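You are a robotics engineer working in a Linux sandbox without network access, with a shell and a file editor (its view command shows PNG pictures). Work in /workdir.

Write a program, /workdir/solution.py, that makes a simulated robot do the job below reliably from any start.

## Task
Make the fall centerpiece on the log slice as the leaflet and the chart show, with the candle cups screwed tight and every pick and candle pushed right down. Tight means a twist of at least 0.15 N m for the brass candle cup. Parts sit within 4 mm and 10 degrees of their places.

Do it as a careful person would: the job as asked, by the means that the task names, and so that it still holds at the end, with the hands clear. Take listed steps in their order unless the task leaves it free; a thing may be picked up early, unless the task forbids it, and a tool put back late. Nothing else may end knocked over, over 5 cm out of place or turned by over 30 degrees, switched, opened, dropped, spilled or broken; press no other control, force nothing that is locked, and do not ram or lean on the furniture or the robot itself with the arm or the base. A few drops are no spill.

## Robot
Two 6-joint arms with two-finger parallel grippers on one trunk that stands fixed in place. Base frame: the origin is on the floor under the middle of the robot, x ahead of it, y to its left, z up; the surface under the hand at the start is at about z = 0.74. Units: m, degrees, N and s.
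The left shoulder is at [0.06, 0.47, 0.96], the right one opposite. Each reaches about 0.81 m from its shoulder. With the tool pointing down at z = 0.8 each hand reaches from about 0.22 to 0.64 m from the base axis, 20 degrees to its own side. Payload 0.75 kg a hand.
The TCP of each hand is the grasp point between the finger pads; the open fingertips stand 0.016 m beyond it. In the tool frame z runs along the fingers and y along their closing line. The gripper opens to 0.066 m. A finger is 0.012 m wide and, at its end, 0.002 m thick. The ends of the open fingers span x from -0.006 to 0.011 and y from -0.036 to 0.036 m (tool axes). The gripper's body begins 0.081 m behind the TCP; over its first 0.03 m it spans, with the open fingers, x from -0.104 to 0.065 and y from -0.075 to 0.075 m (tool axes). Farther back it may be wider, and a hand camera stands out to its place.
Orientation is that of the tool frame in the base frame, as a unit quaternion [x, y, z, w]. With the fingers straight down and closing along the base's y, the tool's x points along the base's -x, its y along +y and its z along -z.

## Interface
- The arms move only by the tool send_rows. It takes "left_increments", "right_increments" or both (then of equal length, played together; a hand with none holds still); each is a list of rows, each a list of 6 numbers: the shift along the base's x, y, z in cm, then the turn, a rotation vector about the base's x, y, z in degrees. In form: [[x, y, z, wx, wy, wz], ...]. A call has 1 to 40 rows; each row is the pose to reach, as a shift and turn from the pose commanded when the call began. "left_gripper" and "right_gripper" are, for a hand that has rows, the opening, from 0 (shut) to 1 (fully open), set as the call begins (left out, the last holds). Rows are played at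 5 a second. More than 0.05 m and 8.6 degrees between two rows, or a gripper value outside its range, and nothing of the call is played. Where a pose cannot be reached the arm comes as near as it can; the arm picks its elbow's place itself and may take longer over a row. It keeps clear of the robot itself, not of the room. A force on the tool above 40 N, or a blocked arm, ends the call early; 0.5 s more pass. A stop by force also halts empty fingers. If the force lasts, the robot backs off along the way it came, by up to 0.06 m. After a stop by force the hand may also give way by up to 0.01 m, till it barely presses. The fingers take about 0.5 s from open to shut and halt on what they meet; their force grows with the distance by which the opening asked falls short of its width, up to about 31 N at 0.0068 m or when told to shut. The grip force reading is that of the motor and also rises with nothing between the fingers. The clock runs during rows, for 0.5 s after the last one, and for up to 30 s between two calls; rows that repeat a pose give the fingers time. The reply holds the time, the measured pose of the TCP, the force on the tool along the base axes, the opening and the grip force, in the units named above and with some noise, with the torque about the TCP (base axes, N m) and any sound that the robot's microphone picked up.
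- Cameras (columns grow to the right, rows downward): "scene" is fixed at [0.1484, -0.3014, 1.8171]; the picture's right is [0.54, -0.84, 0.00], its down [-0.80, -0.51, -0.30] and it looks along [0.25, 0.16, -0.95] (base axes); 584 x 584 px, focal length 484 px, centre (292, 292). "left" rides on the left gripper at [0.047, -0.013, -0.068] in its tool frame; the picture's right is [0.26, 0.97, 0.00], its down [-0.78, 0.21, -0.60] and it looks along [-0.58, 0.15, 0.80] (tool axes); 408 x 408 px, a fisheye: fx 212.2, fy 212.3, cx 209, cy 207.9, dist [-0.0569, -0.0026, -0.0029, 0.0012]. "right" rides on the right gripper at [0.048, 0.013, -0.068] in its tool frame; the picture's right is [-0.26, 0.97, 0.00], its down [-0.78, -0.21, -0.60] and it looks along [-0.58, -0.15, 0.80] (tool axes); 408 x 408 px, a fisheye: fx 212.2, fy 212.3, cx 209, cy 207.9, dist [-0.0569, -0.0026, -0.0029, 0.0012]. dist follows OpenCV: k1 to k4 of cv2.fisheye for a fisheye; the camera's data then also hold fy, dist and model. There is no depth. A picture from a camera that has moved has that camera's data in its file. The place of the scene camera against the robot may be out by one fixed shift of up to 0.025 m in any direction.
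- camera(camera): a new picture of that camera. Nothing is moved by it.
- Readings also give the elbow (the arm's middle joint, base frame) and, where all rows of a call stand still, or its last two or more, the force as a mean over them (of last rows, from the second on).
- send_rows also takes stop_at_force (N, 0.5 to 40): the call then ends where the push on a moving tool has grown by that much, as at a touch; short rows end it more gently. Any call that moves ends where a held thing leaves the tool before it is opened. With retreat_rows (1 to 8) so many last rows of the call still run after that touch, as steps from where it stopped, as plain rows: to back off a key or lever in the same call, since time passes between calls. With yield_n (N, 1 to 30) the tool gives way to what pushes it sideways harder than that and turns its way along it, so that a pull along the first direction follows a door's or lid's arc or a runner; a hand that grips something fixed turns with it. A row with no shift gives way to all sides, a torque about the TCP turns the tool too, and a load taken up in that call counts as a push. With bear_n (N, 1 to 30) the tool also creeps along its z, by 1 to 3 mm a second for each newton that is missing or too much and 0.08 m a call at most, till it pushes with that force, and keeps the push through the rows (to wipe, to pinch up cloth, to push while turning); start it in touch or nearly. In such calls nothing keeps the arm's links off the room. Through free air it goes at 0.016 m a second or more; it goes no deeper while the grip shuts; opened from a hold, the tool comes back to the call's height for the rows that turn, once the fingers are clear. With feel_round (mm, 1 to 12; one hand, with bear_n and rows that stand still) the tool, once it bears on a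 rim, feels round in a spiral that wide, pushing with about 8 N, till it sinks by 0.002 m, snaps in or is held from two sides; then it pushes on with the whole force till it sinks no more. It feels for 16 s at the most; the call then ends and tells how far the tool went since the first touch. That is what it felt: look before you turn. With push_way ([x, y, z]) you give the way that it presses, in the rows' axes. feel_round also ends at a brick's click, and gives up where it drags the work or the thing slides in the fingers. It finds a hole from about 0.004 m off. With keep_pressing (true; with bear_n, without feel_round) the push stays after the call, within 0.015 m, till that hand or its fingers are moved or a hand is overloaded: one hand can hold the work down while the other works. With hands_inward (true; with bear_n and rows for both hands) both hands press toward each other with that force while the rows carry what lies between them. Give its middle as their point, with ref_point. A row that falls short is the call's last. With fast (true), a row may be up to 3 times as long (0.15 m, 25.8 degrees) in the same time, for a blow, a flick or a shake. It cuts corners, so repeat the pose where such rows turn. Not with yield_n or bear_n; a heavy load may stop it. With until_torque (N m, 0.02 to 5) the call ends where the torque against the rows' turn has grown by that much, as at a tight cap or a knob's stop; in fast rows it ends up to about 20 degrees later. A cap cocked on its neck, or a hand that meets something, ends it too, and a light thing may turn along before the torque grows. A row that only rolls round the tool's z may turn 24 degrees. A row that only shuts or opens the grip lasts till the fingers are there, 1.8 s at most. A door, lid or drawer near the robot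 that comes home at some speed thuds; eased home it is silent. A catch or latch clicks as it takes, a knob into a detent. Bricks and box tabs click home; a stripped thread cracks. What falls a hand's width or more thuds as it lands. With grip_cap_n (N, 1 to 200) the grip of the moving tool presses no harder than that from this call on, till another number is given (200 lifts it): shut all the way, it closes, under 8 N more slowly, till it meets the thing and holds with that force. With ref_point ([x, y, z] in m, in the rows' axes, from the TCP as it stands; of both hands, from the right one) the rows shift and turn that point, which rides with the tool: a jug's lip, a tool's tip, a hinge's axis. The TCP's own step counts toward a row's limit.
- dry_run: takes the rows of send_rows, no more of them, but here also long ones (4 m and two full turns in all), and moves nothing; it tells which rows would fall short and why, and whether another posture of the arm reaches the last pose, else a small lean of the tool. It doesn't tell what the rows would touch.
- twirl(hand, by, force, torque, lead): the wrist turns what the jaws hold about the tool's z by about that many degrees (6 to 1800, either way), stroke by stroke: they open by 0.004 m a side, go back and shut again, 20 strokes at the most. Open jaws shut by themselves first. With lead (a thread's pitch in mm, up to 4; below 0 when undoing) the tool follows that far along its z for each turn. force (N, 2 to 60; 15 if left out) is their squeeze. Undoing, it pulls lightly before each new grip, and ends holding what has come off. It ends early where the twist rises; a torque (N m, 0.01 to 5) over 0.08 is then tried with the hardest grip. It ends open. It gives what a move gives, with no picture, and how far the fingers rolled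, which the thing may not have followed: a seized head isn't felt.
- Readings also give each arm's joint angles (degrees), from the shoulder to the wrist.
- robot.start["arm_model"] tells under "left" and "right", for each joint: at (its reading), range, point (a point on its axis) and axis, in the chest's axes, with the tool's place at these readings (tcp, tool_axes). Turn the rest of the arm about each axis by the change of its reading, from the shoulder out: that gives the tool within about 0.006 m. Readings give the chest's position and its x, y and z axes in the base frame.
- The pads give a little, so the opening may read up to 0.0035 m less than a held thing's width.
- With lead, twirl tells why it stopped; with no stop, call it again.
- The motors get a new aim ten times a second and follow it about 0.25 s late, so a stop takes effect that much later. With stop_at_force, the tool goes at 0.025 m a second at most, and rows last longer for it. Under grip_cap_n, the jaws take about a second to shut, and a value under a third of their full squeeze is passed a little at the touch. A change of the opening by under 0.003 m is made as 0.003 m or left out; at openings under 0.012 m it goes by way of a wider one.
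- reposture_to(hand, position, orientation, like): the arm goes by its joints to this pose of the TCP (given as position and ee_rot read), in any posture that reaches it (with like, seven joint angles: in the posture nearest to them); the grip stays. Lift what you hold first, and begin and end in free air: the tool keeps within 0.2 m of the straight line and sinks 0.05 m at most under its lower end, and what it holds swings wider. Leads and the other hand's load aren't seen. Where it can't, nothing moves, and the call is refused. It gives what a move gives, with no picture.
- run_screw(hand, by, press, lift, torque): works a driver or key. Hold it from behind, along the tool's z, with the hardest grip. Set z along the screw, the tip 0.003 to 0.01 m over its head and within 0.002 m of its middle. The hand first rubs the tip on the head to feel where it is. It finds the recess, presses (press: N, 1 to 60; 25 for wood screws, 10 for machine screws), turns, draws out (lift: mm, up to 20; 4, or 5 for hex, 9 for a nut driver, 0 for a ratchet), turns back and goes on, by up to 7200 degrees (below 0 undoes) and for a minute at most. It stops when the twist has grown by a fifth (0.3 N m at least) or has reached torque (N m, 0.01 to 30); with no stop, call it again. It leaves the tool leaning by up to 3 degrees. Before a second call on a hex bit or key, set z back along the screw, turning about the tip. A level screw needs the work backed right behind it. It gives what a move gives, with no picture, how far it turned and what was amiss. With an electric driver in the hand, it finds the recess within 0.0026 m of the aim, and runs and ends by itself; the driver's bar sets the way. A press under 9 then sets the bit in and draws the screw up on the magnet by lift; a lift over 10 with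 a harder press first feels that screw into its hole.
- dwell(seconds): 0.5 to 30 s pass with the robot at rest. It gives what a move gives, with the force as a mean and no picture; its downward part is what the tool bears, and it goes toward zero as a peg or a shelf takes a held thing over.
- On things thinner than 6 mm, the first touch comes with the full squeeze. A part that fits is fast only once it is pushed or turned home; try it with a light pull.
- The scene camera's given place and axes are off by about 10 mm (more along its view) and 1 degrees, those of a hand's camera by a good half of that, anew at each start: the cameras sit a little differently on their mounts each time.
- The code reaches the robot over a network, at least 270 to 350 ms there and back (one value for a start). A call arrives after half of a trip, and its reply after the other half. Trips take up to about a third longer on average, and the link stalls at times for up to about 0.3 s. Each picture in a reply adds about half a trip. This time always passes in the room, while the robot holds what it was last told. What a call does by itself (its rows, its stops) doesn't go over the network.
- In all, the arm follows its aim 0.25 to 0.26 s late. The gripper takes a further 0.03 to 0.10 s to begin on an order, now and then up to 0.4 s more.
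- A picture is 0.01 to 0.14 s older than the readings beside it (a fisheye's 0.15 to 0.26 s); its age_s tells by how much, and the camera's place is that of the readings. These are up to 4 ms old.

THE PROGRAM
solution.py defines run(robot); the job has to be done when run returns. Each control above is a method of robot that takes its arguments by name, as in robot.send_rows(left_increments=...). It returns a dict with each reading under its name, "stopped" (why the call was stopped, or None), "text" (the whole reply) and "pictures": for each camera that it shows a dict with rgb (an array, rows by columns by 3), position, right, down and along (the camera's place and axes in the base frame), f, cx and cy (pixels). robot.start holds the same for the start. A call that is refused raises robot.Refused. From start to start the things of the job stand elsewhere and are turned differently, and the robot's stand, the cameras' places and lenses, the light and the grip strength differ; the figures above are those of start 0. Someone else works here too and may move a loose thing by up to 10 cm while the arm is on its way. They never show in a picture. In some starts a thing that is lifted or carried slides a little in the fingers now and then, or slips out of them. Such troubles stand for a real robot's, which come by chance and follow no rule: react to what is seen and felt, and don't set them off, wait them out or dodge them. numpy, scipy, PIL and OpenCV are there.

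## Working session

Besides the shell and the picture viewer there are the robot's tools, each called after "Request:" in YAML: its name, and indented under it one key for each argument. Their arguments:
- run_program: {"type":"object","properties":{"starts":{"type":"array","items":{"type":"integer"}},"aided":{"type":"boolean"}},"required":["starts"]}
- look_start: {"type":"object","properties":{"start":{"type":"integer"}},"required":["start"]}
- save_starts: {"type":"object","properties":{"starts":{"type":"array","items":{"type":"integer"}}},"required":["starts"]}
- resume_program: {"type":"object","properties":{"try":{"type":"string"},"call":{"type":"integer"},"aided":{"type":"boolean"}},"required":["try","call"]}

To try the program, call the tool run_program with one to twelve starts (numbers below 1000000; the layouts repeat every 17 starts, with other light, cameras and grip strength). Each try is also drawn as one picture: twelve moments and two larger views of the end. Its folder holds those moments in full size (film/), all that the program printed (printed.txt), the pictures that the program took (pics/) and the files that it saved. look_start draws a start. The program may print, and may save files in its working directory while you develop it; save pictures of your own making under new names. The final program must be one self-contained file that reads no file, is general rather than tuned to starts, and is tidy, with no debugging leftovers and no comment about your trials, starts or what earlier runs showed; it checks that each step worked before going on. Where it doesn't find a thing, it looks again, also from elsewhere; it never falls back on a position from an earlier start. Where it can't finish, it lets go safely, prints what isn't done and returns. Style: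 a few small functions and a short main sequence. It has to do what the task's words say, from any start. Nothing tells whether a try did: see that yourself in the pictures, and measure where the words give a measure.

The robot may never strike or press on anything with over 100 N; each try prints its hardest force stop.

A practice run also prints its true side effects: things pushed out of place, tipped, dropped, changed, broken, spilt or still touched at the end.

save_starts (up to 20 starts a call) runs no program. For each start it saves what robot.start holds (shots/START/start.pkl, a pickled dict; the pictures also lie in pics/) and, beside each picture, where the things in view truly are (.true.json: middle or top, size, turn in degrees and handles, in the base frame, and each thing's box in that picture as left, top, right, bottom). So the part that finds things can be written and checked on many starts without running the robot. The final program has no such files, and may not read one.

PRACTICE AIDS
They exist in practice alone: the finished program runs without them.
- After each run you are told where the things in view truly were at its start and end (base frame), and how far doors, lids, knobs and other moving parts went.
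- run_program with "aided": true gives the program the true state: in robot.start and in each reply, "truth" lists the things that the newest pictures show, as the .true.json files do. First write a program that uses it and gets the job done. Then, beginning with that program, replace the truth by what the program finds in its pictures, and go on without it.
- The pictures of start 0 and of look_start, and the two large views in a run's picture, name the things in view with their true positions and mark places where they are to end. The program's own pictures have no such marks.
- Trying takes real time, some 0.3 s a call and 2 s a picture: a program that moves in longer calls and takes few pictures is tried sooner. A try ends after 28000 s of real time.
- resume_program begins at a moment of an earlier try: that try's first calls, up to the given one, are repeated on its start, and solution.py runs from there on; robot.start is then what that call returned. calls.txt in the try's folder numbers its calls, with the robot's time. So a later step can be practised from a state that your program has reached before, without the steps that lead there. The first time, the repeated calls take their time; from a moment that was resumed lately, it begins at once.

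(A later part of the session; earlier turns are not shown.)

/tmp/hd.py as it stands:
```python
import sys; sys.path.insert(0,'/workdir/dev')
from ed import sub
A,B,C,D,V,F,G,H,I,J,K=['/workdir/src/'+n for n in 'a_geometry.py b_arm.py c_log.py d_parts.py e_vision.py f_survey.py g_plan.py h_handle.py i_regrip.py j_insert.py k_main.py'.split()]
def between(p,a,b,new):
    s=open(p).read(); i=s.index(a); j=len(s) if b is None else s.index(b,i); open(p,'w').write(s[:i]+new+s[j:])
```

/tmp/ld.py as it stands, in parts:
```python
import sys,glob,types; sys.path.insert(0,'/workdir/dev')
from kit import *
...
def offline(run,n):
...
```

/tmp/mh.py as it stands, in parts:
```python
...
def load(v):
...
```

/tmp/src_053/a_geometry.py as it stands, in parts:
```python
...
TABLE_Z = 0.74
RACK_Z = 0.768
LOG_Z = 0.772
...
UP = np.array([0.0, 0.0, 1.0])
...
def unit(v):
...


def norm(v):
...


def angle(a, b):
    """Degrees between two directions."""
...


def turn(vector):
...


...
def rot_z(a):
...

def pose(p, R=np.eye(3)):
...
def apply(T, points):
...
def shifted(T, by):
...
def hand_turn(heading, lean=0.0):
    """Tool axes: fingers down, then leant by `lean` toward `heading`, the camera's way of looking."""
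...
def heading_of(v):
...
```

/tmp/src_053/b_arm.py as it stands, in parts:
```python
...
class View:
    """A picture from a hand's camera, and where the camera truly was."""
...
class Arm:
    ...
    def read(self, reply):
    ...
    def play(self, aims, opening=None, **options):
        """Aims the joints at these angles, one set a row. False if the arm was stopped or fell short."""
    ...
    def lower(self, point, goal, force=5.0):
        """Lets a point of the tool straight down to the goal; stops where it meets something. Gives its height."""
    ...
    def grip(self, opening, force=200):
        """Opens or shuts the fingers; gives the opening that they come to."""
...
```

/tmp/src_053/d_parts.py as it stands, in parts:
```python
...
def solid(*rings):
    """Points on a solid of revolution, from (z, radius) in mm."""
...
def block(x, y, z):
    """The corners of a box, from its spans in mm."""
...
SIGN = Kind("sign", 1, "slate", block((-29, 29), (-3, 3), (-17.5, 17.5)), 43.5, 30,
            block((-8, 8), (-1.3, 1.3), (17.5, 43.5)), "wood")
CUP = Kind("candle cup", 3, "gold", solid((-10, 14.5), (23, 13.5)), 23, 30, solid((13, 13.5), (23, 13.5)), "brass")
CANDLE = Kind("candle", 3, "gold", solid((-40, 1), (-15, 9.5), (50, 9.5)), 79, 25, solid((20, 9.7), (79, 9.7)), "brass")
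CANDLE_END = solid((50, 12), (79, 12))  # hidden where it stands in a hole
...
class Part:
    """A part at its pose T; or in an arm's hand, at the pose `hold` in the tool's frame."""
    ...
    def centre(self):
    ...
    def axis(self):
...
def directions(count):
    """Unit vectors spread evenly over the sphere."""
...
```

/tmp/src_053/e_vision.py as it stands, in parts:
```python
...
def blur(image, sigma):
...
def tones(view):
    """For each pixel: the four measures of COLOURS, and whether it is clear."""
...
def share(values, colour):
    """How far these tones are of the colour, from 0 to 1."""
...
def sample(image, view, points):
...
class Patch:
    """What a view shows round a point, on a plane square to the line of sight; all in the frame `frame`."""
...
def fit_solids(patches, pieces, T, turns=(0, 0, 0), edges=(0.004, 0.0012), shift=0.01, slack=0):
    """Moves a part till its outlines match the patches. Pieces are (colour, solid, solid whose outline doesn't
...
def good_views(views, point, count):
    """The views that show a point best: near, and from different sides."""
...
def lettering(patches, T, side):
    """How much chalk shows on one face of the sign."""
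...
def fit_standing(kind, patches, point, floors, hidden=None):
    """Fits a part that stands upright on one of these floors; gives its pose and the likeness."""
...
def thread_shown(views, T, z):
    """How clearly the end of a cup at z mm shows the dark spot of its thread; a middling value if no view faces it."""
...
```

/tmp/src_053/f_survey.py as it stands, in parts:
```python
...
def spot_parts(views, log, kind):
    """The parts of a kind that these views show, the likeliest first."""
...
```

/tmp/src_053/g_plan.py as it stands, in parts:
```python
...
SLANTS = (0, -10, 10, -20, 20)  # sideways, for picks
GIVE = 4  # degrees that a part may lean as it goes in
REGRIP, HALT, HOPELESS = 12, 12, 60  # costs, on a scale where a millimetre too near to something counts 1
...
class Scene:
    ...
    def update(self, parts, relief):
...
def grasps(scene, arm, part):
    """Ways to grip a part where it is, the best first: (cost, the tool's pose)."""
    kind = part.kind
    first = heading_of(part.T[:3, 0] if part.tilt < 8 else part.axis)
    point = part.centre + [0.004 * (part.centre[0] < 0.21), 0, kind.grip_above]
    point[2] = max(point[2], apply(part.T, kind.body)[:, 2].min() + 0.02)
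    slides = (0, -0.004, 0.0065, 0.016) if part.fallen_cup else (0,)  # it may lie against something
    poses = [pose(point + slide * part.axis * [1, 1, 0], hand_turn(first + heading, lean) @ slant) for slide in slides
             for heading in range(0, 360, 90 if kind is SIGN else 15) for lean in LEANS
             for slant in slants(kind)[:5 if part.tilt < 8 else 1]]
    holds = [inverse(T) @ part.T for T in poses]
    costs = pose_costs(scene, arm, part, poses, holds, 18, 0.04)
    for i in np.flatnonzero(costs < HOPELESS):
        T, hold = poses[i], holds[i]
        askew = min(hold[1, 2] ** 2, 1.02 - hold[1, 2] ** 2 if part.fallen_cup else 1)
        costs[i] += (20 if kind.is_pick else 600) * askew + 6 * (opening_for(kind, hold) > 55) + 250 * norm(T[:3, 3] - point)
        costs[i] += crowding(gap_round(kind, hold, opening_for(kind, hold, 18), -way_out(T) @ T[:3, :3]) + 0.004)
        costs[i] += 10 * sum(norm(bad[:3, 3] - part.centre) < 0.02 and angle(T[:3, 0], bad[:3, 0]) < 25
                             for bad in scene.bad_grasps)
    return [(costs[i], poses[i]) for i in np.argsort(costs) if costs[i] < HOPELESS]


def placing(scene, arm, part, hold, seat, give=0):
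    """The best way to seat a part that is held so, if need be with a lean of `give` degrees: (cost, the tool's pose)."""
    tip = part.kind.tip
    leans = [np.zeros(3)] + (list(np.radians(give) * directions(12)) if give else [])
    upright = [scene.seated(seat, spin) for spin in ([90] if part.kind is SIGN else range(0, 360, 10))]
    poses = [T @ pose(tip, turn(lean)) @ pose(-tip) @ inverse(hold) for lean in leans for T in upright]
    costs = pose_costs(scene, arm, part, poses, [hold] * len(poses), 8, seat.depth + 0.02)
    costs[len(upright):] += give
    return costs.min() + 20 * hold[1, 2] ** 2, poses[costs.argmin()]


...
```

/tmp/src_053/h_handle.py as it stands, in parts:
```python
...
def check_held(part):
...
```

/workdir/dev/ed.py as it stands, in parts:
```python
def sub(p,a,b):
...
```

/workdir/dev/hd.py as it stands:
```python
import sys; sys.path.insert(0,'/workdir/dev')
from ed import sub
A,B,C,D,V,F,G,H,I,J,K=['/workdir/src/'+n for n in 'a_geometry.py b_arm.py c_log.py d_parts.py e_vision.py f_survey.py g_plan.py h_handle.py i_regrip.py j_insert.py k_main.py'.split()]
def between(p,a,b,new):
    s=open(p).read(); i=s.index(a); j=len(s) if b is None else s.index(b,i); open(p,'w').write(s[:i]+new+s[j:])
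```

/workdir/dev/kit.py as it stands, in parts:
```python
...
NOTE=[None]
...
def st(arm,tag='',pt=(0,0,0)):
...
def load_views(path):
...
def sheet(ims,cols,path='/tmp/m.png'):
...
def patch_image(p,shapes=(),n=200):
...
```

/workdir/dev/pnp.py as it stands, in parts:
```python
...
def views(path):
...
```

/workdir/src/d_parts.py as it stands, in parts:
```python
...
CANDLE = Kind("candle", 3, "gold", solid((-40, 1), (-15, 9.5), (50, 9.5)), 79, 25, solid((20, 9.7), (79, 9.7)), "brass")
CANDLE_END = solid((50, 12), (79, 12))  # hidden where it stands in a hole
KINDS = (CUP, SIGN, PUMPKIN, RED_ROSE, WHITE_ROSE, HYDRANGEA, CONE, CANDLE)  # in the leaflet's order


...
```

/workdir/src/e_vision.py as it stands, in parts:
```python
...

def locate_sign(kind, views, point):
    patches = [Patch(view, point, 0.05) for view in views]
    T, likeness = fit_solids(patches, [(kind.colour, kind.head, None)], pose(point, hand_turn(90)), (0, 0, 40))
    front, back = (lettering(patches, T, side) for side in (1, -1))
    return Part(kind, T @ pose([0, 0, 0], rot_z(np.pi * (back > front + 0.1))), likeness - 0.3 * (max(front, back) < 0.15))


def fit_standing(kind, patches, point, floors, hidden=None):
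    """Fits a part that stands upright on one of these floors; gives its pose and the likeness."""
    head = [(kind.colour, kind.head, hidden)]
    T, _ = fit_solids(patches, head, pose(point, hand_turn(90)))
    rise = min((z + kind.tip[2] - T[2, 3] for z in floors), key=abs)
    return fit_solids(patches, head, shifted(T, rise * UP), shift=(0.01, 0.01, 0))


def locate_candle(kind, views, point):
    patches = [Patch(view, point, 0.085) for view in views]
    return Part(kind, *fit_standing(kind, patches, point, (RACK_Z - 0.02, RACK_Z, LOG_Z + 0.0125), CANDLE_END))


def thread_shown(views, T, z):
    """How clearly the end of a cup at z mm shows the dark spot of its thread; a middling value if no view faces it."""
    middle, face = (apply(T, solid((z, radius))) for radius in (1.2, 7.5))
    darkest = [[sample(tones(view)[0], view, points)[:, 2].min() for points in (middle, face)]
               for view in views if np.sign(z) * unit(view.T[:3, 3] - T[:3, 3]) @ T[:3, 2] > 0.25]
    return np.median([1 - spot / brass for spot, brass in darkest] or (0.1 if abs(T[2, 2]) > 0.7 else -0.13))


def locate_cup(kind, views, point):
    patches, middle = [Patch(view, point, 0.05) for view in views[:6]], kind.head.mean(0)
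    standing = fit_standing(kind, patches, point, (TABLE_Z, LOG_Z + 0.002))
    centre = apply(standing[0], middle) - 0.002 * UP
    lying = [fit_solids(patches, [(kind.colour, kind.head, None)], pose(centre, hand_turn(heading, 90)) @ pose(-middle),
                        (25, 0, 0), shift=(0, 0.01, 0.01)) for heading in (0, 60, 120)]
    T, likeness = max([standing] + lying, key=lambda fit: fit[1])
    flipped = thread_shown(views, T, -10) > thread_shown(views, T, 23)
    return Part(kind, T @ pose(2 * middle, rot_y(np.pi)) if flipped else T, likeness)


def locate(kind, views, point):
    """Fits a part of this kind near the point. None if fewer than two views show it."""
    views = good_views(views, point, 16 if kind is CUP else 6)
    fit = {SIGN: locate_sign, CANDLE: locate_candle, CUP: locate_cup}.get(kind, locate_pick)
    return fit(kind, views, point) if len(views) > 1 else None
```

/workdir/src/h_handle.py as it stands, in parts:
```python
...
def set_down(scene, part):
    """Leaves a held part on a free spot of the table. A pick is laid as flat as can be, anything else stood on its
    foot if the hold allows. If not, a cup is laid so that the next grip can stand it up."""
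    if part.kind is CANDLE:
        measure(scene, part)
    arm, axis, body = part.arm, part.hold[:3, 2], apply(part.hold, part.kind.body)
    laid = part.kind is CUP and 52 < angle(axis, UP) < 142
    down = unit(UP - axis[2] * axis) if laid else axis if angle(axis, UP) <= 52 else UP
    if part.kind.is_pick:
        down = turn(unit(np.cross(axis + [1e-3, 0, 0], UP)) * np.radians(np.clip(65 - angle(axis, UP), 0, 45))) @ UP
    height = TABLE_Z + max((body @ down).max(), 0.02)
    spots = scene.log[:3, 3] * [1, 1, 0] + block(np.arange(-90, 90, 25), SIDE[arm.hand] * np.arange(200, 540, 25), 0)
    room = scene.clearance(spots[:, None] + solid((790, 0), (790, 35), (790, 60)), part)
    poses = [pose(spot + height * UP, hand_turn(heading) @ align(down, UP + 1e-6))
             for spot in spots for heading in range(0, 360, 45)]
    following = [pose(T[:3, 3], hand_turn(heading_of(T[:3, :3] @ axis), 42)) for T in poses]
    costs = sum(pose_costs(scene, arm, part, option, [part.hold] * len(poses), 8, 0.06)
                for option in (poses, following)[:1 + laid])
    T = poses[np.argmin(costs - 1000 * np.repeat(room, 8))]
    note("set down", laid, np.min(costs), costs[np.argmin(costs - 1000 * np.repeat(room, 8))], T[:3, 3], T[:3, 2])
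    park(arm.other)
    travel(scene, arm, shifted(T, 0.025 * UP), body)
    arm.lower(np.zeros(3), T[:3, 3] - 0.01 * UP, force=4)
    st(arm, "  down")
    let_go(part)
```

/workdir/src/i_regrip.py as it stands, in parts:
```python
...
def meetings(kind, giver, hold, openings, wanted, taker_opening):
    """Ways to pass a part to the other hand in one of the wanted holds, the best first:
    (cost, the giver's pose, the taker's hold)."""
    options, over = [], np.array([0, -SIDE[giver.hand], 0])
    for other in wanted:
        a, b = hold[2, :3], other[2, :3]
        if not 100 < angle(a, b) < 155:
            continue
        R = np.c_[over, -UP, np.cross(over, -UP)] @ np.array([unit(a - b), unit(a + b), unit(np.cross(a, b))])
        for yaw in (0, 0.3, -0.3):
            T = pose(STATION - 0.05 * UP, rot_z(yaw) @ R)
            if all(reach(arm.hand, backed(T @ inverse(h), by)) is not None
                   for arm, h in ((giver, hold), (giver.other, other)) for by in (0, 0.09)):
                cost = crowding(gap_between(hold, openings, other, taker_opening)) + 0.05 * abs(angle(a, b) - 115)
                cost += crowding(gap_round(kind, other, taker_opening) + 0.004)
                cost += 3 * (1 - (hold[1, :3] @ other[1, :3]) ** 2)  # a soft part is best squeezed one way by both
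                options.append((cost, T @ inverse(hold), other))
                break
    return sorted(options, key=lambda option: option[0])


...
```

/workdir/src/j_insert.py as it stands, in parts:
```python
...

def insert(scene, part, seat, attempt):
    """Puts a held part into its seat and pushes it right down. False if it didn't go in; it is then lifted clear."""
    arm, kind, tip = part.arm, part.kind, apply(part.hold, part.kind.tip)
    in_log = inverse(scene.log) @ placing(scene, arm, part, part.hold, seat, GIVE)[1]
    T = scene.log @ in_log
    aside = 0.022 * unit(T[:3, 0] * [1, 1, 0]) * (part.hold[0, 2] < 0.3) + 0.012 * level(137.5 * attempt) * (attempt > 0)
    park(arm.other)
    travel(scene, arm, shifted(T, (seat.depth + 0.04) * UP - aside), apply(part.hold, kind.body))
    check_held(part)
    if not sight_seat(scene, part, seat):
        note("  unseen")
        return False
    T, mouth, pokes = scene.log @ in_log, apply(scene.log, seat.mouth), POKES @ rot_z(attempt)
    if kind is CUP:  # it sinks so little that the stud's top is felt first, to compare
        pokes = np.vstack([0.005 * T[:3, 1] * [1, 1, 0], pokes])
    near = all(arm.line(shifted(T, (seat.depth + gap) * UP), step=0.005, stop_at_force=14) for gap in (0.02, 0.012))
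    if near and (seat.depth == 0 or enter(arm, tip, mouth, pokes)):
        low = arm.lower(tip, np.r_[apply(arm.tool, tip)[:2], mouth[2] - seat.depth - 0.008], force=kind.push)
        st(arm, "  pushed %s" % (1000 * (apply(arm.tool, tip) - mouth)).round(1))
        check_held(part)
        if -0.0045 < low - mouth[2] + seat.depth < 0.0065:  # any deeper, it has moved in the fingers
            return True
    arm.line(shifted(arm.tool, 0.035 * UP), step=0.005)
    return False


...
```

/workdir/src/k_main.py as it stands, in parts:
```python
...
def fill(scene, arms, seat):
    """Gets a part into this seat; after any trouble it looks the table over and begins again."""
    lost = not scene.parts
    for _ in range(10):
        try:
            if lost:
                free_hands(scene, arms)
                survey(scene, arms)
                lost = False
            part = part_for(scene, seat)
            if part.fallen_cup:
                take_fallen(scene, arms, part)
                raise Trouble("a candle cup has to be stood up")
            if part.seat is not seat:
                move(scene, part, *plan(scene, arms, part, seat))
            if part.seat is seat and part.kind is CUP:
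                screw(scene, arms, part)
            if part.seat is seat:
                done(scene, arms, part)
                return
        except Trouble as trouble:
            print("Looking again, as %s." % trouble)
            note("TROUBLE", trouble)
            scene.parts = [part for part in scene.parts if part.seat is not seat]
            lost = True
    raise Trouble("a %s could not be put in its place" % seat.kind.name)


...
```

```bash
cd /workdir && for r in runs/03[3-9]_* runs/04*_* runs/053_*; do t=$(grep -h "TROUBLE" $r/notes.txt 2>/dev/null | sed 's/.*TROUBLE //' | uniq -c | awk '{$1=$1"x"; print}' | head -4 | tr '\n' ';' | sed 's/the //g; s/candle cup/cup/g'); [ -n "$t" ] && echo "${r#runs/}: $t"; done | cut -c1-210; grep -h -o "stopped: [^]]*" runs/0[345]*/notes.txt | cut -c1-70 | sed 's/[0-9.]\+/N/g' | sort | uniq -c | sort -rn | head
```

```text
033_start103: 1x place for sign is not to be seen;6x a sign is not to be seen;
033_start104: 7x arm was stopped on its way;
033_start105: 1x cup is not in fingers;
033_start106: 1x fingers met something beside pumpkin;1x red rose could not be passed from hand to hand;1x candle is not where it was;1x candle did not stay in its place;
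033_start107: 1x cup is not where it was;4x arm was stopped on its way;1x no way to take red rose to its place;2x arm was stopped on its way;
033_start108: 2x fingers met something beside red rose;1x red rose is not in fingers;1x a red rose is not to be seen;
033_start110: 1x place for cup is not to be seen;1x red rose could not be passed from hand to hand;
033_start112: 1x cup is not in fingers;6x cup is not where it was;
033_start113: 1x pumpkin is not where it was;5x fingers met something beside pumpkin;1x way is out of reach;4x place for pine cone is not to be seen;
036_start114: 1x red rose fell between hands;1x a red rose is not to be seen;1x red rose is not where it was;2x a red rose is not to be seen;
036_start116: 4x cup does not get tight;1x way is out of reach;1x cup does not get tight;1x way is out of reach;
036_start120: 1x cup does not get tight;
036_start121: 1x fingers met something beside sign;
036_start123: 1x red rose fell between hands;1x hydrangea did not stay in its place;3x hydrangea fell between hands;
036_start124: 1x red rose does not go into its place;
036_start129: 1x red rose fell between hands;1x a red rose is not to be seen;1x fingers met something beside red rose;2x a red rose is not to be seen;
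036_start130: 1x red rose fell between hands;
039_start118: 1x sign is not where it was;
040_start128: 1x arm was stopped on its way;
040_start132: 3x cup did not come up with hand;
040_start146: 1x fingers met something beside sign;
041_start122: 1x fingers met something beside cup;2x a cup has to be stood up;1x fingers met something beside cup;5x a cup has to be stood up;
041_start125: 1x cup is not where it was;
041_start126: 1x cup did not come up with hand;1x fingers met something beside cup;1x a cup has to be stood up;10x a cup is not to be seen;
041_start127: 3x a cup has to be stood up;1x cup does not go into its place;1x cup did not come up with hand;
041_start128: 1x cup did not come up with hand;1x a fallen cup is out of reach;1x cup does not go into its place;10x fingers met something beside cup;
041_start131: 1x arm was stopped on its way;1x cup is not where it was;10x a cup is not to be seen;
041_start133: 1x a cup has to be stood up;1x fingers met something beside cup;1x a cup has to be stood up;1x cup is not where it was;
041_start146: 1x arm was stopped on its way;1x cup is not where it was;1x fingers met something beside cup;1x a cup has to be stood up;
042_start125: 1x way is out of reach;6x a cup has to be stood up;
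042_start128: 1x way is out of reach;1x cup is not where it was;1x cup did not come up with hand;9x a fallen cup is out of reach;
042_start131: 1x way is out of reach;4x a cup has to be stood up;10x a cup is not to be seen;
042_start133: 1x arm was stopped on its way;1x way is out of reach;1x cup did not come up with hand;2x a cup has to be stood up;
042_start134: 1x way is out of reach;4x a cup has to be stood up;10x a fallen cup is out of reach;
042_start146: 1x way is out of reach;1x cup did not come up with hand;2x a cup has to be stood up;1x fingers met something beside cup;
043_start128: 1x cup is not where it was;5x a cup has to be stood up;
044_start134: 3x a cup has to be stood up;
049_start172: 1x arm was stopped on its way;1x pumpkin is not where it was;
049_start173: 1x pumpkin did not come up with hand;
049_start179: 1x red rose is not where it was;1x pine cone does not go into its place;10x a pine cone is not to be seen;
049_start182: 1x pine cone does not go into its place;10x a pine cone is not to be seen;
049_start186: 1x cup did not come up with hand;
049_start341: 1x cup is not where it was;
049_start343: 1x cup did not come up with hand;1x sign is not where it was;
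049_start351: 1x cup is not where it was;
053_start400: 1x hydrangea did not stay in its place;
053_start403: 1x sign is not where it was;
053_start404: 1x pine cone did not stay in its place;
053_start405: 1x arm was stopped on its way;
053_start406: 1x arm was stopped on its way;
053_start408: 1x red rose is not where it was;
053_start409: 1x sign does not go into its place;9x a sign is not to be seen;
    131 stopped: stopped in row N (right hand): the torque grew by the amount
     93 stopped: stopped in row N (right hand): the torque grew by the amount 
     27 stopped: stopped in row N (right hand): the held thing left the tool; 
     26 stopped: stopped in row N (right hand): the held thing left the tool;
     17 stopped: stopped in row N (left hand): the torque grew by the amount 
     15 stopped: stopped in row N (left hand): the held thing left the tool; t
     13 stopped: stopped in row N (left hand): the torque grew by the amount a
     12 stopped: stopped in row N (right hand): the force on the tool changed 
      6 stopped: stopped in row N (left hand): the force on the tool changed b
      5 stopped: stopped in row N (right hand): the arm was blocked; the comma
```

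```bash
cd /workdir && for r in runs/03[3-9]_* runs/040_* runs/049_* runs/053_*; do awk -v r=${r#runs/} '/^plan/{k=$2" "$3; last=""} /held thing left/{print r, k, "| after:", substr(prev,1,22)} {prev=$0}' $r/notes.txt 2>/dev/null; done
```

```text
033_start103 candle cup | after:   creep [0.06 0.14 0.0
033_start103 candle cup | after:    [612 stopped: stopp
033_start103 candle cup | after:   creep [0.15 0.33 0.2
033_start103 candle cup | after:    [624 stopped: stopp
033_start105 candle cup | after:   creep [0.2  0.13 0.0
033_start105 candle cup | after:    [439 stopped: stopp
033_start106 red rose | after:   taker shut p [304.  
033_start109 candle cup | after:   creep [0.2  0.18 0.1
033_start109 candle cup | after:    [594 stopped: stopp
033_start110 candle cup | after:   creep [0.08 0.13 0.2
033_start110 candle cup | after:    [291 stopped: stopp
033_start110 candle cup | after:   creep [0.25 0.22 0.2
033_start110 candle cup | after:    [303 stopped: stopp
033_start110 candle cup | after:   creep [ 0.02  0.    
033_start110 candle cup | after:    [315 stopped: stopp
033_start110 red rose | after:   taker shut p [364.4 
036_start114 red rose | after:   taker off [-3.8  2.9
036_start114 red rose | after:    [1249 stopped: stop
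036_start114 red rose | after:   cost 1.5 least 1.4
036_start114 red rose | after: TROUBLE the arm was st
036_start116 candle cup | after:   creep [0.14 0.17 0.2
036_start123 red rose | after:   taker shut p [333.6 
036_start123 hydrangea right | after:   taker shut p [322.9 
036_start123 hydrangea right | after:   taker off [-0.  -0.4
036_start123 hydrangea right | after:    [2237 stopped: stop
036_start123 hydrangea right | after:   taker shut p [328.4 
036_start123 hydrangea right | after:   taker shut p [326.6 
036_start129 red rose | after:   taker shut p [362.5 
036_start130 red rose | after:   taker shut p [328.1 
037_start114  | after:   taker off [-0.   0.9
037_start114  | after:    [295 stopped: stopp
037_start123  | after:   taker off [-0.3 -0.1
037_start123  | after:    [224 stopped: stopp
037_start123  | after:   taker off [-0.4  0.7
037_start123  | after:    [304 stopped: stopp
037_start129  | after:   taker shut p [327.3 
037_start129  | after:    [495 stopped: stopp
040_start127 red rose | after:   taker off [-0.4  1.8
040_start127 red rose | after:    [1101 stopped: stop
040_start128 candle cup | after:   pre [-0.5 -0.2 -1.6]
040_start128 red rose | after:   taker off [-1.2  2. 
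040_start128 red rose | after:    [1420 stopped: stop
040_start132 candle cup | after:   gripped p [ 351.7 -3
040_start132 candle cup | after:    [173 stopped: stopp
040_start132 candle cup | after:   gripped p [ 314.2 -4
040_start132 candle cup | after:    [413 stopped: stopp
040_start132 candle cup | after:   gripped p [ 309.9 -4
040_start132 candle cup | after:    [492 stopped: stopp
040_start132 red rose | after:   taker off [0.6 0.4 0
040_start132 red rose | after:    [1778 stopped: stop
040_start133 red rose | after:   taker off [-4.5 -0.1
040_start133 red rose | after:    [1288 stopped: stop
040_start133 red rose | after:   taker off [-0.2 -0.1
040_start133 red rose | after:    [1379 stopped: stop
040_start134 red rose | after:   taker off [0.1 0.3 0
040_start134 red rose | after:    [1176 stopped: stop
049_start172 candle cup | after:   pre [-2.8  0.8 -2.4]
049_start172 red rose | after:   taker off [ 0.9 -1. 
049_start172 red rose | after:    [1768 stopped: stop
049_start186 candle cup | after:   gripped p [ 293.3 -3
049_start186 candle cup | after:    [175 stopped: stopp
049_start341 red rose | after:   taker off [2.5 1.  2
049_start341 red rose | after:    [1398 stopped: stop
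049_start351 red rose | after:   taker off [-0.3  0.9
049_start351 red rose | after:    [1744 stopped: stop
053_start400 red rose | after:   taker off [0.2 0.5 1
053_start400 red rose | after:    [1353 stopped: stop
053_start404 red rose | after:   taker off [ 0.8 -0.3
053_start404 red rose | after:    [1311 stopped: stop
053_start404 red rose | after:   taker off [-0.3 -0. 
053_start404 red rose | after:    [1405 stopped: stop
053_start405 red rose | after:   pre [ 0.3 -0.3  1.8]
053_start405 red rose | after:   taker off [-1.8 -0. 
053_start405 red rose | after:    [1307 stopped: stop
053_start405 red rose | after:   taker off [-0.7 -0. 
053_start405 red rose | after:    [1407 stopped: stop
053_start406 pumpkin right | after:   pre [-1.   0.4  2.6]
053_start406 red rose | after:   taker off [-0.5 -0.3
053_start406 red rose | after:    [1366 stopped: stop
053_start407 red rose | after:   taker off [0.9 0.8 2
053_start407 red rose | after:    [1177 stopped: stop
```

```bash
cd /workdir && cat > /tmp/sg4.py <<'EOF'
exec(open('/tmp/ld.py').read())
kit.NOTE[0]=open('/dev/null','w')
C=pickle.load(open('/tmp/signs.pkl','rb'))
def mk(d):
    v=View.__new__(View); v.__dict__.update(d); return v
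LETTERS=block((-20,20),(-3,3),(-6,19))
def variant(views,point,hidden,fixz):
    kind=SIGN; patches=[Patch(v,point,0.05) for v in views[:6]]
    head=[(kind.colour,kind.head,hidden)]
    T,l=fit_solids(patches,head,pose(point,hand_turn(90)),(0,0,40))
    if fixz:
        rise=min((z+kind.tip[2]-T[2,3] for z in (RACK_Z-0.02,LOG_Z-0.02)),key=abs)
        T,l=fit_solids(patches,head,shifted(T,(RACK_Z-0.02+kind.tip[2]-T[2,3])*UP),(0,0,40),shift=(0.01,0.01,0))
    return T,l
R={}
for run,lay,T,log,vs in C:
    if T[0,3]<0.465 and lay==11: continue
    vs=[mk(d) for d in vs]
    sc,arms=offline(run,int(sorted(glob.glob('runs/%s/views*.pkl'%run))[0][-8:-4]))
    h=[p for p in sc.parts if p.kind is HYDRANGEA and norm(p.centre[:2]+[0.071,0]-T[:2,3])<0.03]
    if not h: continue
    ref=h[0].centre[:2]+[0.071,0]
    for name,hid,fz in (('old',None,0),('z',None,1),('hid',LETTERS,0),('hid+z',LETTERS,1)):
        t,l=variant(vs,np.round(T[:3,3]/0.005)*0.005,hid,fz)
        R.setdefault(name,[]).append(np.r_[1000*(t[:2,3]-ref),1000*t[2,3],heading_of(t[:3,0])-90,l])
for k,v in R.items():
    v=np.array(v); print(k,len(v),'mean',v.mean(0).round(2),'sd',v.std(0).round(2),'min',v.min(0).round(2),'max',v.max(0).round(2))
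EOF
time python3 /tmp/sg4.py
```

```text
old 81 mean [   3.83   -1.17  790.95 -178.12    0.7 ] sd [1.05 0.72 2.17 1.53 0.08] min [   1.42   -2.8   785.16 -180.29    0.52] max [   6.68    0.31  795.75 -174.45    0.89]
z 81 mean [   3.57   -1.14  791.5  -178.04    0.7 ] sd [1.2  0.73 0.   1.58 0.08] min [   1.5    -2.77  791.5  -180.54    0.52] max [   8.16    0.4   791.5  -173.29    0.89]
hid 81 mean [   2.07   -0.98  791.5  -178.61    0.71] sd [1.3  0.72 2.12 1.13 0.07] min [  -0.88   -2.64  785.4  -180.9     0.56] max [   6.53    0.28  795.77 -175.86    0.86]
hid+z 81 mean [   1.93   -1.01  791.5  -178.44    0.71] sd [1.4  0.74 0.   1.33 0.07] min [  -0.32   -2.68  791.5  -180.72    0.55] max [   7.96    0.44  791.5  -175.12    0.84]
real	0m33.347s
user	0m32.705s
sys	0m0.486s
```

```bash
cd /workdir && cat >> /tmp/sg4.py <<'EOF'
EOF
python3 - <<'EOF'
s=open('/tmp/sg4.py').read()
s=s.replace("t,l=variant(vs,np.round(T[:3,3]/0.005)*0.005,hid,fz)","d=unit(T[:3,3]-np.mean([v.T[:3,3] for v in vs[:6]],0)); t,l=variant(vs,T[:3,3]+d*float(sys.argv[1]),hid,fz)")
open('/tmp/sg4.py','w').write(s)
EOF
python3 /tmp/sg4.py 0.025 & python3 /tmp/sg4.py -0.02 > /tmp/o2; wait; cat /tmp/o2; grep -n -B3 -A3 "sign is not where" runs/053_start403/notes.txt | cut -c1-150
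```

```text
old 81 mean [   4.25   -1.11  790.51 -178.32    0.7 ] sd [1.17 0.72 2.05 1.31 0.08] min [   1.56   -2.77  785.01 -180.21    0.51] max [   7.95    0.31  793.92 -175.19    0.88]
z 81 mean [   3.58   -1.11  791.5  -178.15    0.7 ] sd [1.21 0.71 0.   1.45 0.08] min [   1.48   -2.79  791.5  -180.34    0.51] max [   8.15    0.07  791.5  -173.62    0.88]
hid 81 mean [   3.11   -0.92  790.   -179.14    0.71] sd [0.9  0.73 1.88 0.74 0.06] min [   1.06   -2.66  785.29 -180.85    0.56] max [   6.91    0.55  793.44 -176.69    0.84]
hid+z 81 mean [   2.04   -0.97  791.5  -178.41    0.7 ] sd [1.39 0.76 0.   1.32 0.07] min [  -0.09   -2.76  791.5  -180.83    0.54] max [   7.98    0.69  791.5  -173.82    0.84]
old 81 mean [   3.64   -1.13  791.48 -178.08    0.7 ] sd [1.17 0.74 2.09 1.48 0.08] min [   1.05   -2.91  785.67 -180.64    0.52] max [   6.91    0.23  796.21 -173.26    0.89]
z 81 mean [   3.56   -1.14  791.5  -177.97    0.7 ] sd [1.25 0.74 0.   1.53 0.08] min [   1.41   -2.93  791.5  -180.46    0.52] max [   8.1     0.29  791.5  -173.78    0.89]
hid 81 mean [   1.2    -0.9   792.89 -178.46    0.71] sd [1.64 0.79 2.45 1.32 0.07] min [  -2.     -2.88  786.62 -180.73    0.56] max [   6.6     0.56  799.67 -174.24    0.85]
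hid+z 81 mean [   1.88   -1.03  791.5  -178.44    0.71] sd [1.42 0.79 0.   1.39 0.07] min [  -0.24   -2.82  791.5  -180.76    0.58] max [   7.98    0.54  791.5  -174.21    0.84]
190-SNAP 871 t=1798 cpu=32
191-plan sign left  [inf 7.1]
192-  there: likeness -0.17 change [-1.6 20.5  6.9]
193:TROUBLE the sign is not where it was
194-  log 12 [-0.6724 -0.5988]
195-  holes [ 0  1  2  3  4  5  6  7  8  9 11 12] [-0.7 -0.6  0.1]
196-   stem 0.00
```

```bash
cd /workdir && for r in runs/053_* runs/049_* runs/040_*; do n=${r##*start}; echo "$n L$((n%17)) $(grep -A2 '^plan sign' $r/notes.txt | grep there | head -2 | sed 's/.*likeness//' | tr '\n' ';')  seated: $(awk '/^plan sign/{f=1} f&&/pushed/{g=1} g&&/there/{print; exit}' $r/notes.txt | sed 's/.*likeness//')"; done 2>/dev/null | grep change | sort -k2,2V | cut -c1-150; python3 - <<'EOF'
exec(open('/tmp/ld.py').read())
for f in sorted(glob.glob('runs/053_start403/views*.pkl')):
    sc,arms=offline('053_start403',int(f[-8:-4]))
    print([(p.kind.name[:4],(p.centre*1000).round().tolist()) for p in sc.parts if p.kind in (SIGN,HYDRANGEA)])
EOF
```

```text
408 L0  0.85 change [-1.8 -0.3  0.1];  seated:  0.61 change [-0.1  1.3  0.3]
341 L1  0.93 change [-1.9  2.7 -0.7];  seated:  0.97 change [ 3.  -0.1  3.5]
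409 L1  0.95 change [-5.3  1.6  0.4];  seated: 
172 L2  0.78 change [-1.7 -2.1  0.5];  seated:  0.84 change [ 1.6 -4.8  2.6]
410 L2  0.93 change [-2.7  0.9  0.6];  seated:  0.94 change [ 1.5 -4.8  3.7]
122 L3  0.86 change [-5.   2.9  1.5];  seated:  0.70 change [-3.   4.5  2.4]
173 L3  0.81 change [-4.   3.1  1.3];  seated:  0.64 change [-1.9  6.   2.6]
343 L3  0.79 change [-6.6  4.5  2.5]; 0.75 change [-4.  -3.7  1. ];  seated:  0.91 change [ 1.3 -3.   1.9]
411 L3  0.66 change [-3.1  3.1  1.1];  seated:  0.76 change [-2.4  7.5  3. ]
311 L5  0.92 change [-4.3  1.2  0.8];  seated:  0.60 change [-2.   5.3  2.5]
125 L6  0.89 change [-2.2 -2.   0.4];  seated:  0.88 change [-0.5 -3.   1.2]
126 L7  0.91 change [-6.  -4.   1.1];  seated:  0.79 change [ 2.5 -1.5  0.5]
127 L8  0.88 change [-5.2  0.1  0.6];  seated:  0.78 change [-2.4  1.3  0.6]
331 L8  0.83 change [-4.1  2.8  0.8];  seated:  0.64 change [-2.9 10.3  3. ]
128 L9  0.68 change [-4.2  1.   0.6];  seated:  0.74 change [-1.4  6.2  3.4]
179 L9  0.74 change [-5.2  1.3  0.7];  seated:  0.70 change [-0.8  0.4  0.1]
400 L9  0.88 change [-3.7  0.4  0.4];  seated:  0.70 change [-2.7  2.9  1.4]
146 L10  0.59 change [-2.   1.4  0.2]; 0.79 change [-2.3  1.6  0.3];  seated:  0.68 change [-1.1 -1.4 -0. ]
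180 L10  0.93 change [-3.5 -1.5  0.5];  seated:  0.58 change [-3.9  2.7  0.4]
401 L10  0.93 change [-1.4  0.9 -0.7];  seated:  0.97 change [1.7 2.  1.6]
351 L11  0.84 change [-4.8  2.4  1.1];  seated:  0.54 change [-2.9  2.5  1.2]
402 L11  0.84 change [-5.4  0.4  0.9];  seated:  0.65 change [-3.7  4.7  2.8]
131 L12  0.79 change [-4.6  0.7  0.3];  seated:  0.70 change [-1.3  5.4  1.6]
182 L12  0.86 change [-5.3  0.1  0.5];  seated:  0.64 change [-2.1  2.2  0.8]
403 L12  -0.17 change [-1.6 20.5  6.9]; 0.94 change [-0.4  1.2 -0. ];  seated:  0.97 change [1.7 0.3 1.4]
132 L13  0.81 change [-1.6  1.4  0.3];  seated:  0.78 change [ 0.9 -2.2  5.8]
404 L13  0.85 change [-5.4 -2.6 -0.1];  seated:  0.87 change [ 0.9 -2.2  3.4]
133 L14  0.71 change [-3.3  1.6  0.4];  seated:  0.76 change [-1.5  2.2  0.4]
405 L14  0.84 change [-3.  -1.1 -0.1];  seated:  0.60 change [-3.6  5.4  1. ]
134 L15  0.80 change [-3.8  2.7  1.4];  seated:  0.80 change [-1.2  2.7  1.3]
406 L15  0.70 change [-2.8 -0.5  0.3];  seated:  0.70 change [-3.1  5.7  3.2]
186 L16  0.77 change [-2.6 -0.7  0.2];  seated:  0.55 change [-1.9  1.8  0.7]
407 L16  0.79 change [-4.6  4.3  1.4];  seated:  0.65 change [-1.9  2.2  0.8]
[('hydr', [553.0, -252.0, 797.0]), ('hydr', [555.0, 267.0, 797.0]), ('sign', [638.0, 266.0, 784.0])]
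[('hydr', [553.0, -251.0, 796.0]), ('hydr', [555.0, 268.0, 797.0]), ('sign', [631.0, 267.0, 792.0])]
```

```bash
cd /workdir && python3 - <<'EOF'
exec(open('/workdir/dev/hd.py').read())
sub(D,'''CANDLE_END = solid((50, 12), (79, 12))  # hidden where it stands in a hole
''','''CANDLE_END = solid((50, 12), (79, 12))  # hidden where it stands in a hole
LETTERS = block((-20, 20), (-3, 3), (-6, 19))  # where the sign is chalked
''')
between(V,'def locate_sign(','def thread_shown(','''def fit_standing(kind, patches, point, floors, hidden=None):
    """Fits a part that stands upright on one of these floors; gives its pose and the likeness."""
    head, turns = [(kind.colour, kind.head, hidden)], (0, 0, 40 * (kind is SIGN))
    T, _ = fit_solids(patches, head, pose(point, hand_turn(90)), turns)
    rise = min((z + kind.tip[2] - T[2, 3] for z in floors), key=abs)
    return fit_solids(patches, head, shifted(T, rise * UP), turns, shift=(0.01, 0.01, 0))


def fit_lying(kind, views, point, pieces, heading):
    """Fits a part that lies flat, its axis at this heading to the length of the coloured spot round the point.
    Gives its pose and the likeness, lessened, as a part seldom lies."""
    grid = point + block(*[np.arange(-120, 121, 4)] * 2, 0)
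    shares = np.median([share(sample(tones(view)[0], view, grid), kind.colour) for view in views], 0)
    labels = ndimage.label(blur(shares.reshape(61, 61), 1) > 0.3)[0].ravel()
    spot = grid[labels == labels[len(grid) // 2]]
    heading += heading_of(np.linalg.svd(spot - spot.mean(0), full_matrices=False)[2][0])
    patches = [Patch(view, spot.mean(0), 0.085 if kind is CANDLE else 0.055) for view in views]
    starts = [pose(spot.mean(0), hand_turn(way, 90) @ rot_z(np.pi / 2)) @ pose(-pieces[0][1].mean(0))
              for way in (heading, heading + 180)]
    T, likeness = max((fit_solids(patches, pieces, start, (8, 15, 8 * (kind is SIGN))) for start in starts),
                      key=lambda fit: fit[1])
    return T, likeness - 0.15


def locate_sign(kind, views, point):
    patches = [Patch(view, point, 0.05) for view in views]
    T, likeness = fit_standing(kind, patches, point, (RACK_Z - 0.02, LOG_Z - 0.02), LETTERS)
    front, back = (lettering(patches, T, side) for side in (1, -1))
    likeness, reverse = likeness - 0.3 * (max(front, back) < 0.15), back > front + 0.1
    lying = fit_lying(kind, views, point, [(kind.colour, kind.head, None), ("wood", kind.foot, kind.head)], 90)
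    if lying[1] > likeness:
        (T, likeness), reverse = lying, lettering(patches, lying[0], 1) < 0.15
    return Part(kind, T @ pose([0, 0, 0], rot_z(np.pi * reverse)), likeness)


def locate_candle(kind, views, point):
    patches = [Patch(view, point, 0.085) for view in views]
    standing = fit_standing(kind, patches, point, (RACK_Z - 0.02, RACK_Z, LOG_Z + 0.0125), CANDLE_END)
    lying = fit_lying(kind, views, point, [(kind.colour, kind.body, None)], 0)
    return Part(kind, *max(standing, lying, key=lambda fit: fit[1]))


''')
EOF
cat > /tmp/ly.py <<'EOF'
exec(open('/tmp/ld.py').read())
kit.NOTE[0]=open('/dev/null','w')
for f in sys.argv[2:]:
    run=f.split('/')[1]; n=int(f[-8:-4]); sc,arms=offline(run,n); views=load_views(f)
    for k in (SIGN,CANDLE):
        if k.name in sys.argv[1]:
            ps=spot_parts(views,sc.log,k)
            print(run[-8:],k.name,'; '.join('%s l%.2f t%d ax%s y%s'%((p.centre*1000).round().astype(int),p.likeness,p.tilt,p.axis.round(2),p.T[:3,1].round(1)) if p.tilt>20 else 'S%.2f'%p.likeness for p in ps),flush=True)
EOF
time python3 /tmp/ly.py "sign candle" runs/053_start409/views1230.pkl runs/053_start409/views1296.pkl runs/053_start403/views0*.pkl
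```

```text
start409 sign 
start409 candle S0.86; S0.86; S0.85
start409 sign [345 372 740] l0.75 t92 ax[ 1.   -0.    0.04] y[-0.   0.2  1. ]
start409 candle S0.85; S0.84; S0.84
start403 sign S0.75
start403 candle S0.94; S0.90; S0.90
start403 sign S0.79; [172  15 781] l0.50 t43 ax[-0.68  0.09 -0.72] y[ 0.7  0.  -0.7]
start403 candle S0.93; S0.92; S0.90
real	0m31.345s
user	0m38.302s
sys	0m0.514s
```

```bash
cd /workdir && python3 - <<'EOF'
exec(open('/workdir/dev/hd.py').read())
between(V,'def fit_standing(','def locate_sign(','''def fit_resting(patches, pieces, T, heights, turns):
    """Fits a part whose frame lies at one of these heights; gives its pose and the likeness."""
    T, _ = fit_solids(patches, pieces, T, turns)
    rise = min((z - T[2, 3] for z in heights), key=abs)
    return fit_solids(patches, pieces, shifted(T, rise * UP), turns, shift=0.01 * (abs(T[2, :3]) < 0.5))


def fit_standing(kind, patches, point, floors, hidden=None):
    """Fits a part that stands upright on one of these floors."""
    return fit_resting(patches, [(kind.colour, kind.head, hidden)], pose(point, hand_turn(90)),
                       np.add(floors, kind.tip[2]), (0, 0, 40 * (kind is SIGN)))


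def fit_lying(kind, views, point, pieces, heading):
    """Fits a part that lies flat, its axis at this heading to the length of the coloured spot round the point.
    The likeness is lessened, as a part seldom lies."""
    grid = point + block(*[np.arange(-120, 121, 4)] * 2, 0)
    shares = np.median([share(sample(tones(view)[0], view, grid), kind.colour) for view in views], 0)
    labels = ndimage.label(blur(shares.reshape(61, 61), 1) > 0.3)[0].ravel()
    spot = grid[labels == labels[len(grid) // 2]]
    heading += heading_of(np.linalg.svd(spot - spot.mean(0), full_matrices=False)[2][0])
    patches = [Patch(view, spot.mean(0), 0.085 if kind is CANDLE else 0.055) for view in views]
    heights = np.array([TABLE_Z, RACK_Z, LOG_Z]) + kind.head[:, 1].max()
    starts = [pose(spot.mean(0), hand_turn(way, 90) @ rot_z(np.pi / 2)) @ pose(-pieces[0][1].mean(0))
              for way in (heading, heading + 180)]
    T, likeness = max((fit_resting(patches, pieces, start, heights, (0, 15, 0)) for start in starts), key=lambda fit: fit[1])
    return T, likeness - 0.15


''')
EOF
time python3 /tmp/ly.py "sign" runs/053_start409/views1*.pkl runs/053_start403/views0*.pkl
```

```text
start409 sign [345 371 743] l0.75 t90 ax[1. 0. 0.] y[-0.  0.  1.]
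start409 sign [344 370 743] l0.74 t90 ax[1.   0.02 0.  ] y[-0.  0.  1.]
start409 sign [345 371 743] l0.71 t90 ax[1. 0. 0.] y[-0.  0.  1.]
start409 sign [345 370 743] l0.73 t90 ax[1.   0.01 0.  ] y[-0.  0.  1.]
start409 sign [345 371 743] l0.71 t90 ax[1. 0. 0.] y[-0.  0.  1.]
start409 sign [345 371 743] l0.68 t90 ax[1. 0. 0.] y[-0.  0.  1.]
start409 sign [345 371 743] l0.76 t90 ax[1.   0.01 0.  ] y[-0.  0.  1.]
start409 sign [344 371 743] l0.72 t90 ax[1.   0.02 0.  ] y[-0.  0.  1.]
start409 sign [344 371 743] l0.70 t90 ax[1.   0.01 0.  ] y[-0.  0.  1.]
start403 sign S0.75
start403 sign S0.79
real	0m46.559s
user	0m45.855s
sys	0m0.545s
```

```bash
cd /workdir && cat > /tmp/ly2.py <<'EOF'
exec(open('/tmp/ld.py').read())
kit.NOTE[0]=open('/dev/null','w')
k={'sign':SIGN,'candle':CANDLE}[sys.argv[1]]; ims=[]
for f in sys.argv[2:]:
    run=f.split('/')[1]; n=int(f[-8:-4]); sc,arms=offline(run,n); views=load_views(f)
    for p in spot_parts(views,sc.log,k):
        if p.tilt>20:
            vs=good_views(views,p.centre,4); c=apply(p.T,k.body.mean(0))
            ims+=[patch_image(Patch(v,c,0.08 if k is CANDLE else 0.055,count=120),[apply(p.T,k.head),apply(p.T,k.foot)],220) for v in vs]
sheet(ims,4)
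EOF
python3 /tmp/ly2.py sign runs/053_start409/views1230.pkl; grep -n "def patch_image" -A12 dev/kit.py
```

```text
86:def patch_image(p,shapes=(),n=200):
87-    t=p.tones.reshape(p.count,p.count,4); c=np.dstack([1-t[...,0]-t[...,1],t[...,1],t[...,0]])*3*t[...,2:3]*130
88-    c=c*(0.6+0.4*p.clear.reshape(p.count,p.count,1)); im=cv2.resize(c.clip(0,255).astype(np.uint8),(n,n),interpolation=cv2.INTER_CUBIC)
89-    for P in shapes:
90-        uv=((p.flat(P)+p.half)/p.step+0.5)*n/p.count-0.5; cv2.polylines(im,[(cv2.convexHull(np.float32(uv))*16).astype(np.int32)],True,(255,0,255),1,cv2.LINE_AA,4)
91-    return im
92-def resume_scene(robot,run):
93-    robot,L,R,log=resume(robot,run+'/state.pkl'); vs=load_views(run+'/views.pkl')
94-    for a in (L,R): a.white=[v for v in vs if v.arm.hand==a.hand][0].arm.white
95-    return robot,L,R,old_scene(run)
96-def old_scene(run):
97-    K={k.name:k for k in KINDS}; ps,r=pickle.load(open(run+'/parts.pkl','rb'))
98-    sc=Scene(pickle.load(open(run+'/state.pkl','rb'))[2]); sc.update([Part(K[n],T,l) for n,T,l in ps],r); return sc
```

View /tmp/m.png

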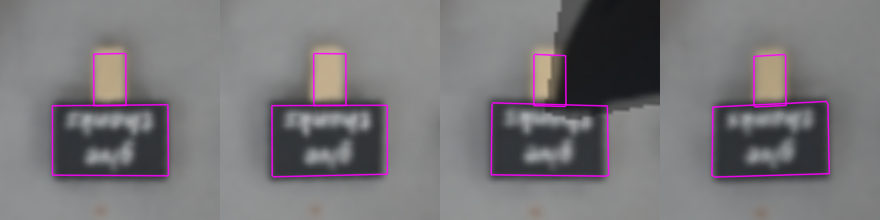

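```bash
cd /workdir && python3 - <<'EOF'
exec(open('/workdir/dev/hd.py').read())
sub(G,'''    point[2] = max(point[2], apply(part.T, kind.body)[:, 2].min() + 0.02)
''','''    heights = apply(part.T, kind.body)[:, 2]
    point[2] = min(max(point[2], heights.min() + 0.02), heights.max() + 0.0095)
''')
sub(G,'''    leans = [np.zeros(3)] + (list(np.radians(give) * directions(12)) if give else [])
''','''    leans = np.vstack([np.zeros(3)] + [degrees * directions(12) for degrees in give])
''')
sub(G,'''turn(lean)) @ pose(-tip)''','''turn(np.radians(lean))) @ pose(-tip)''')
sub(G,'''    costs[len(upright):] += give
''','''    costs += np.repeat(norm(leans), len(upright))
''')
sub(G,'''def placing(scene, arm, part, hold, seat, give=0):
    """The best way to seat a part that is held so, if need be with a lean of `give` degrees: (cost, the tool's pose)."""''','''def placing(scene, arm, part, hold, seat, give=()):
    """The best way to seat a part that is held so, if need be with one of the leans `give`: (cost, the tool's pose)."""''')
sub(G,'GIVE = 4  # degrees that a part may lean as it goes in','GIVE = (2, 4)  # degrees that a part may lean as it goes in')
sub(I,'if not 100 < angle(a, b) < 155:','if not (85 if kind is SIGN else 100) < angle(a, b) < 155:')
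sub(H,'laid = part.kind is CUP and 52','laid = part.kind in (CUP, CANDLE) and 52')
sub(H,'If not, a cup is laid so that the next grip can stand it up.','If not, a cup or candle is laid so that the next grip can stand it up.')
sub(J,'''        low = arm.lower(tip, np.r_[apply(arm.tool, tip)[:2], mouth[2] - seat.depth - 0.008], force=kind.push)
        st(arm, "  pushed %s" % (1000 * (apply(arm.tool, tip) - mouth)).round(1))
        check_held(part)
        if -0.0045 < low - mouth[2] + seat.depth < 0.0065:  # any deeper, it has moved in the fingers
            return True
''','''        short = push_home(part, mouth[2] - seat.depth)
        if kind is SIGN and 0.0065 < short < seat.depth - 0.005:  # wedged aslant; loosened, it rights itself and sinks
            arm.play([arm.at_rest] * 2)
            arm.grip(arm.width + 0.005)
            arm.grip(0, kind.squeeze)
            return push_home(part, mouth[2] - seat.depth) > -0.0045
        if -0.0045 < short < 0.0065:  # any deeper, it has moved in the fingers
            return True
''')
sub(J,'''def insert(scene''','''def push_home(part, bottom):
    """Pushes a held part straight down; gives how far its tip stays above this height."""
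    arm, tip = part.arm, apply(part.hold, part.kind.tip)
    low = arm.lower(tip, np.r_[apply(arm.tool, tip)[:2], bottom - 0.008], force=part.kind.push)
    st(arm, "  pushed %.1f" % (1000 * (low - bottom)))
    check_held(part)
    return low - bottom


def insert(scene''')
EOF
sed -n 99,140p dev/kit.py; cat build.py
```

```text
RELIEF=[None]
def snapshot(scene,arms):
    n=arms[0].robot.n+OFFSET[0]
    seat=lambda s: None if s is None else scene.seats.index(s) if s in scene.seats else (s.mouth,s.depth)
    pickle.dump(dict(arms=[(a.model,a.white,a.aim) for a in arms],log=scene.log,bad=scene.bad_grasps,room=(scene.corner,scene.step,scene.room.astype(np.float16),scene.back),
        parts=[(p.kind.name,p.T,p.likeness,seat(p.seat)) for p in scene.parts]),open('snap%04d.pkl'%n,'wb'))
    note('SNAP',n,'t=%.0f cpu=%.0f'%(arms[0].reply['time_s'],time.process_time()))
OFFSET=[0]
def restore(robot,path):
    robot.start=dict(robot.start,pictures={h:{'rgb':np.full((9,9,3),120)} for h in SIDE})
    d=pickle.load(open(path,'rb')); OFFSET[0]=int(path[-8:-4]); L,R=make_arms(robot); K={k.name:k for k in KINDS}
    for a,(m,w,aim) in zip((R,L),d['arms']): a.model,a.white,a.aim=m,w,aim
    sc=Scene(d['log']); sc.bad_grasps=d['bad']; sc.corner,sc.step,room,sc.back=d['room']; sc.room=room.astype(np.float32)
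    for n,T,l,s in d['parts']:
        p=Part(K[n],T,l); p.seat=None if s is None else sc.seats[s] if isinstance(s,int) else Seat(K[n],*s); sc.parts.append(p)
    return sc,(R,L)
def saved(scene,arms,views):
    save_views(views,'views%04d.pkl'%(arms[0].robot.n+OFFSET[0]))
    note('survey',' '.join('%s%s:%d(%d,%d,%d)t%d'%(p.kind.name[:3],'*'*bool(p.seat),100*p.likeness,*(1000*p.centre),p.tilt) for p in scene.parts)); snapshot(scene,arms)
def done(scene,arms,part):
    r=arms[0].robot
    note('  DONE',part.kind.name,(1000*part.centre).round(),trus(r,part.kind.name.split()[-1],part.centre) if r.truth else ''); snapshot(scene,arms)
def restore_at(robot,run,snap,call):
    scene,arms=restore(robot,'%s/snap%04d.pkl'%(run,snap)); OFFSET[0]=call
    for name,k,r in pickle.load(open(run+'/log.pkl','rb'))[1][snap:call]:
        for a in arms:
            if a.hand+'_increments' in k:
                row=np.array(k[a.hand+'_increments'][-1]); T=forward(a.hand,a.aim)
                a.aim=backward(a.hand,pose(T[:3,3]+row[:3]/100,turn(np.radians(row[3:]))@T[:3,:3]))
        if r.get('stopped'):
            for a in arms: a.read(r); a.aim=a.at_rest
    for a in arms: a.read(robot.start)
    note([np.degrees(a.aim-a.at_rest).round(1) for a in arms]); return scene,arms
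"""python3 build.py debug|final -> solution.py"""
import sys,glob,re,ast
src='\n\n'.join(open(f).read().rstrip('\n')+'\n' for f in sorted(glob.glob('/workdir/src/*.py')))
if sys.argv[1]=='debug':
    kit=open('/workdir/dev/kit.py').read()
    want={'note','Tap','extra','st','save_views','tru','trus','keep','snapshot','saved','done'}
    body='\n'.join(ast.get_source_segment(kit,n) for n in ast.parse(kit).body if getattr(n,'name',None) in want)
    src+='\n\nimport pickle,time,traceback\nnp.set_printoptions(precision=4,suppress=True,linewidth=170)\nNOTE=[None];KEPT=[];OFFSET=[0]\n'+body+'''
_run=run
def run(robot):
    robot=Tap(robot)
    try: _run(robot)
    except Exception: note(traceback.format_exc()); print('EXC',traceback.format_exc()[-200:])
    finally: robot.save()
'''
else:
    src=''.join(l for l in src.splitlines(True) if not re.match(r'\s*(if .*: )?(note|st|keep|saved|done)\(',l))
open(sys.argv[2] if len(sys.argv)>2 else '/workdir/solution.py','w').write(src); ast.parse(src); print(len(src.splitlines()),'lines')
```

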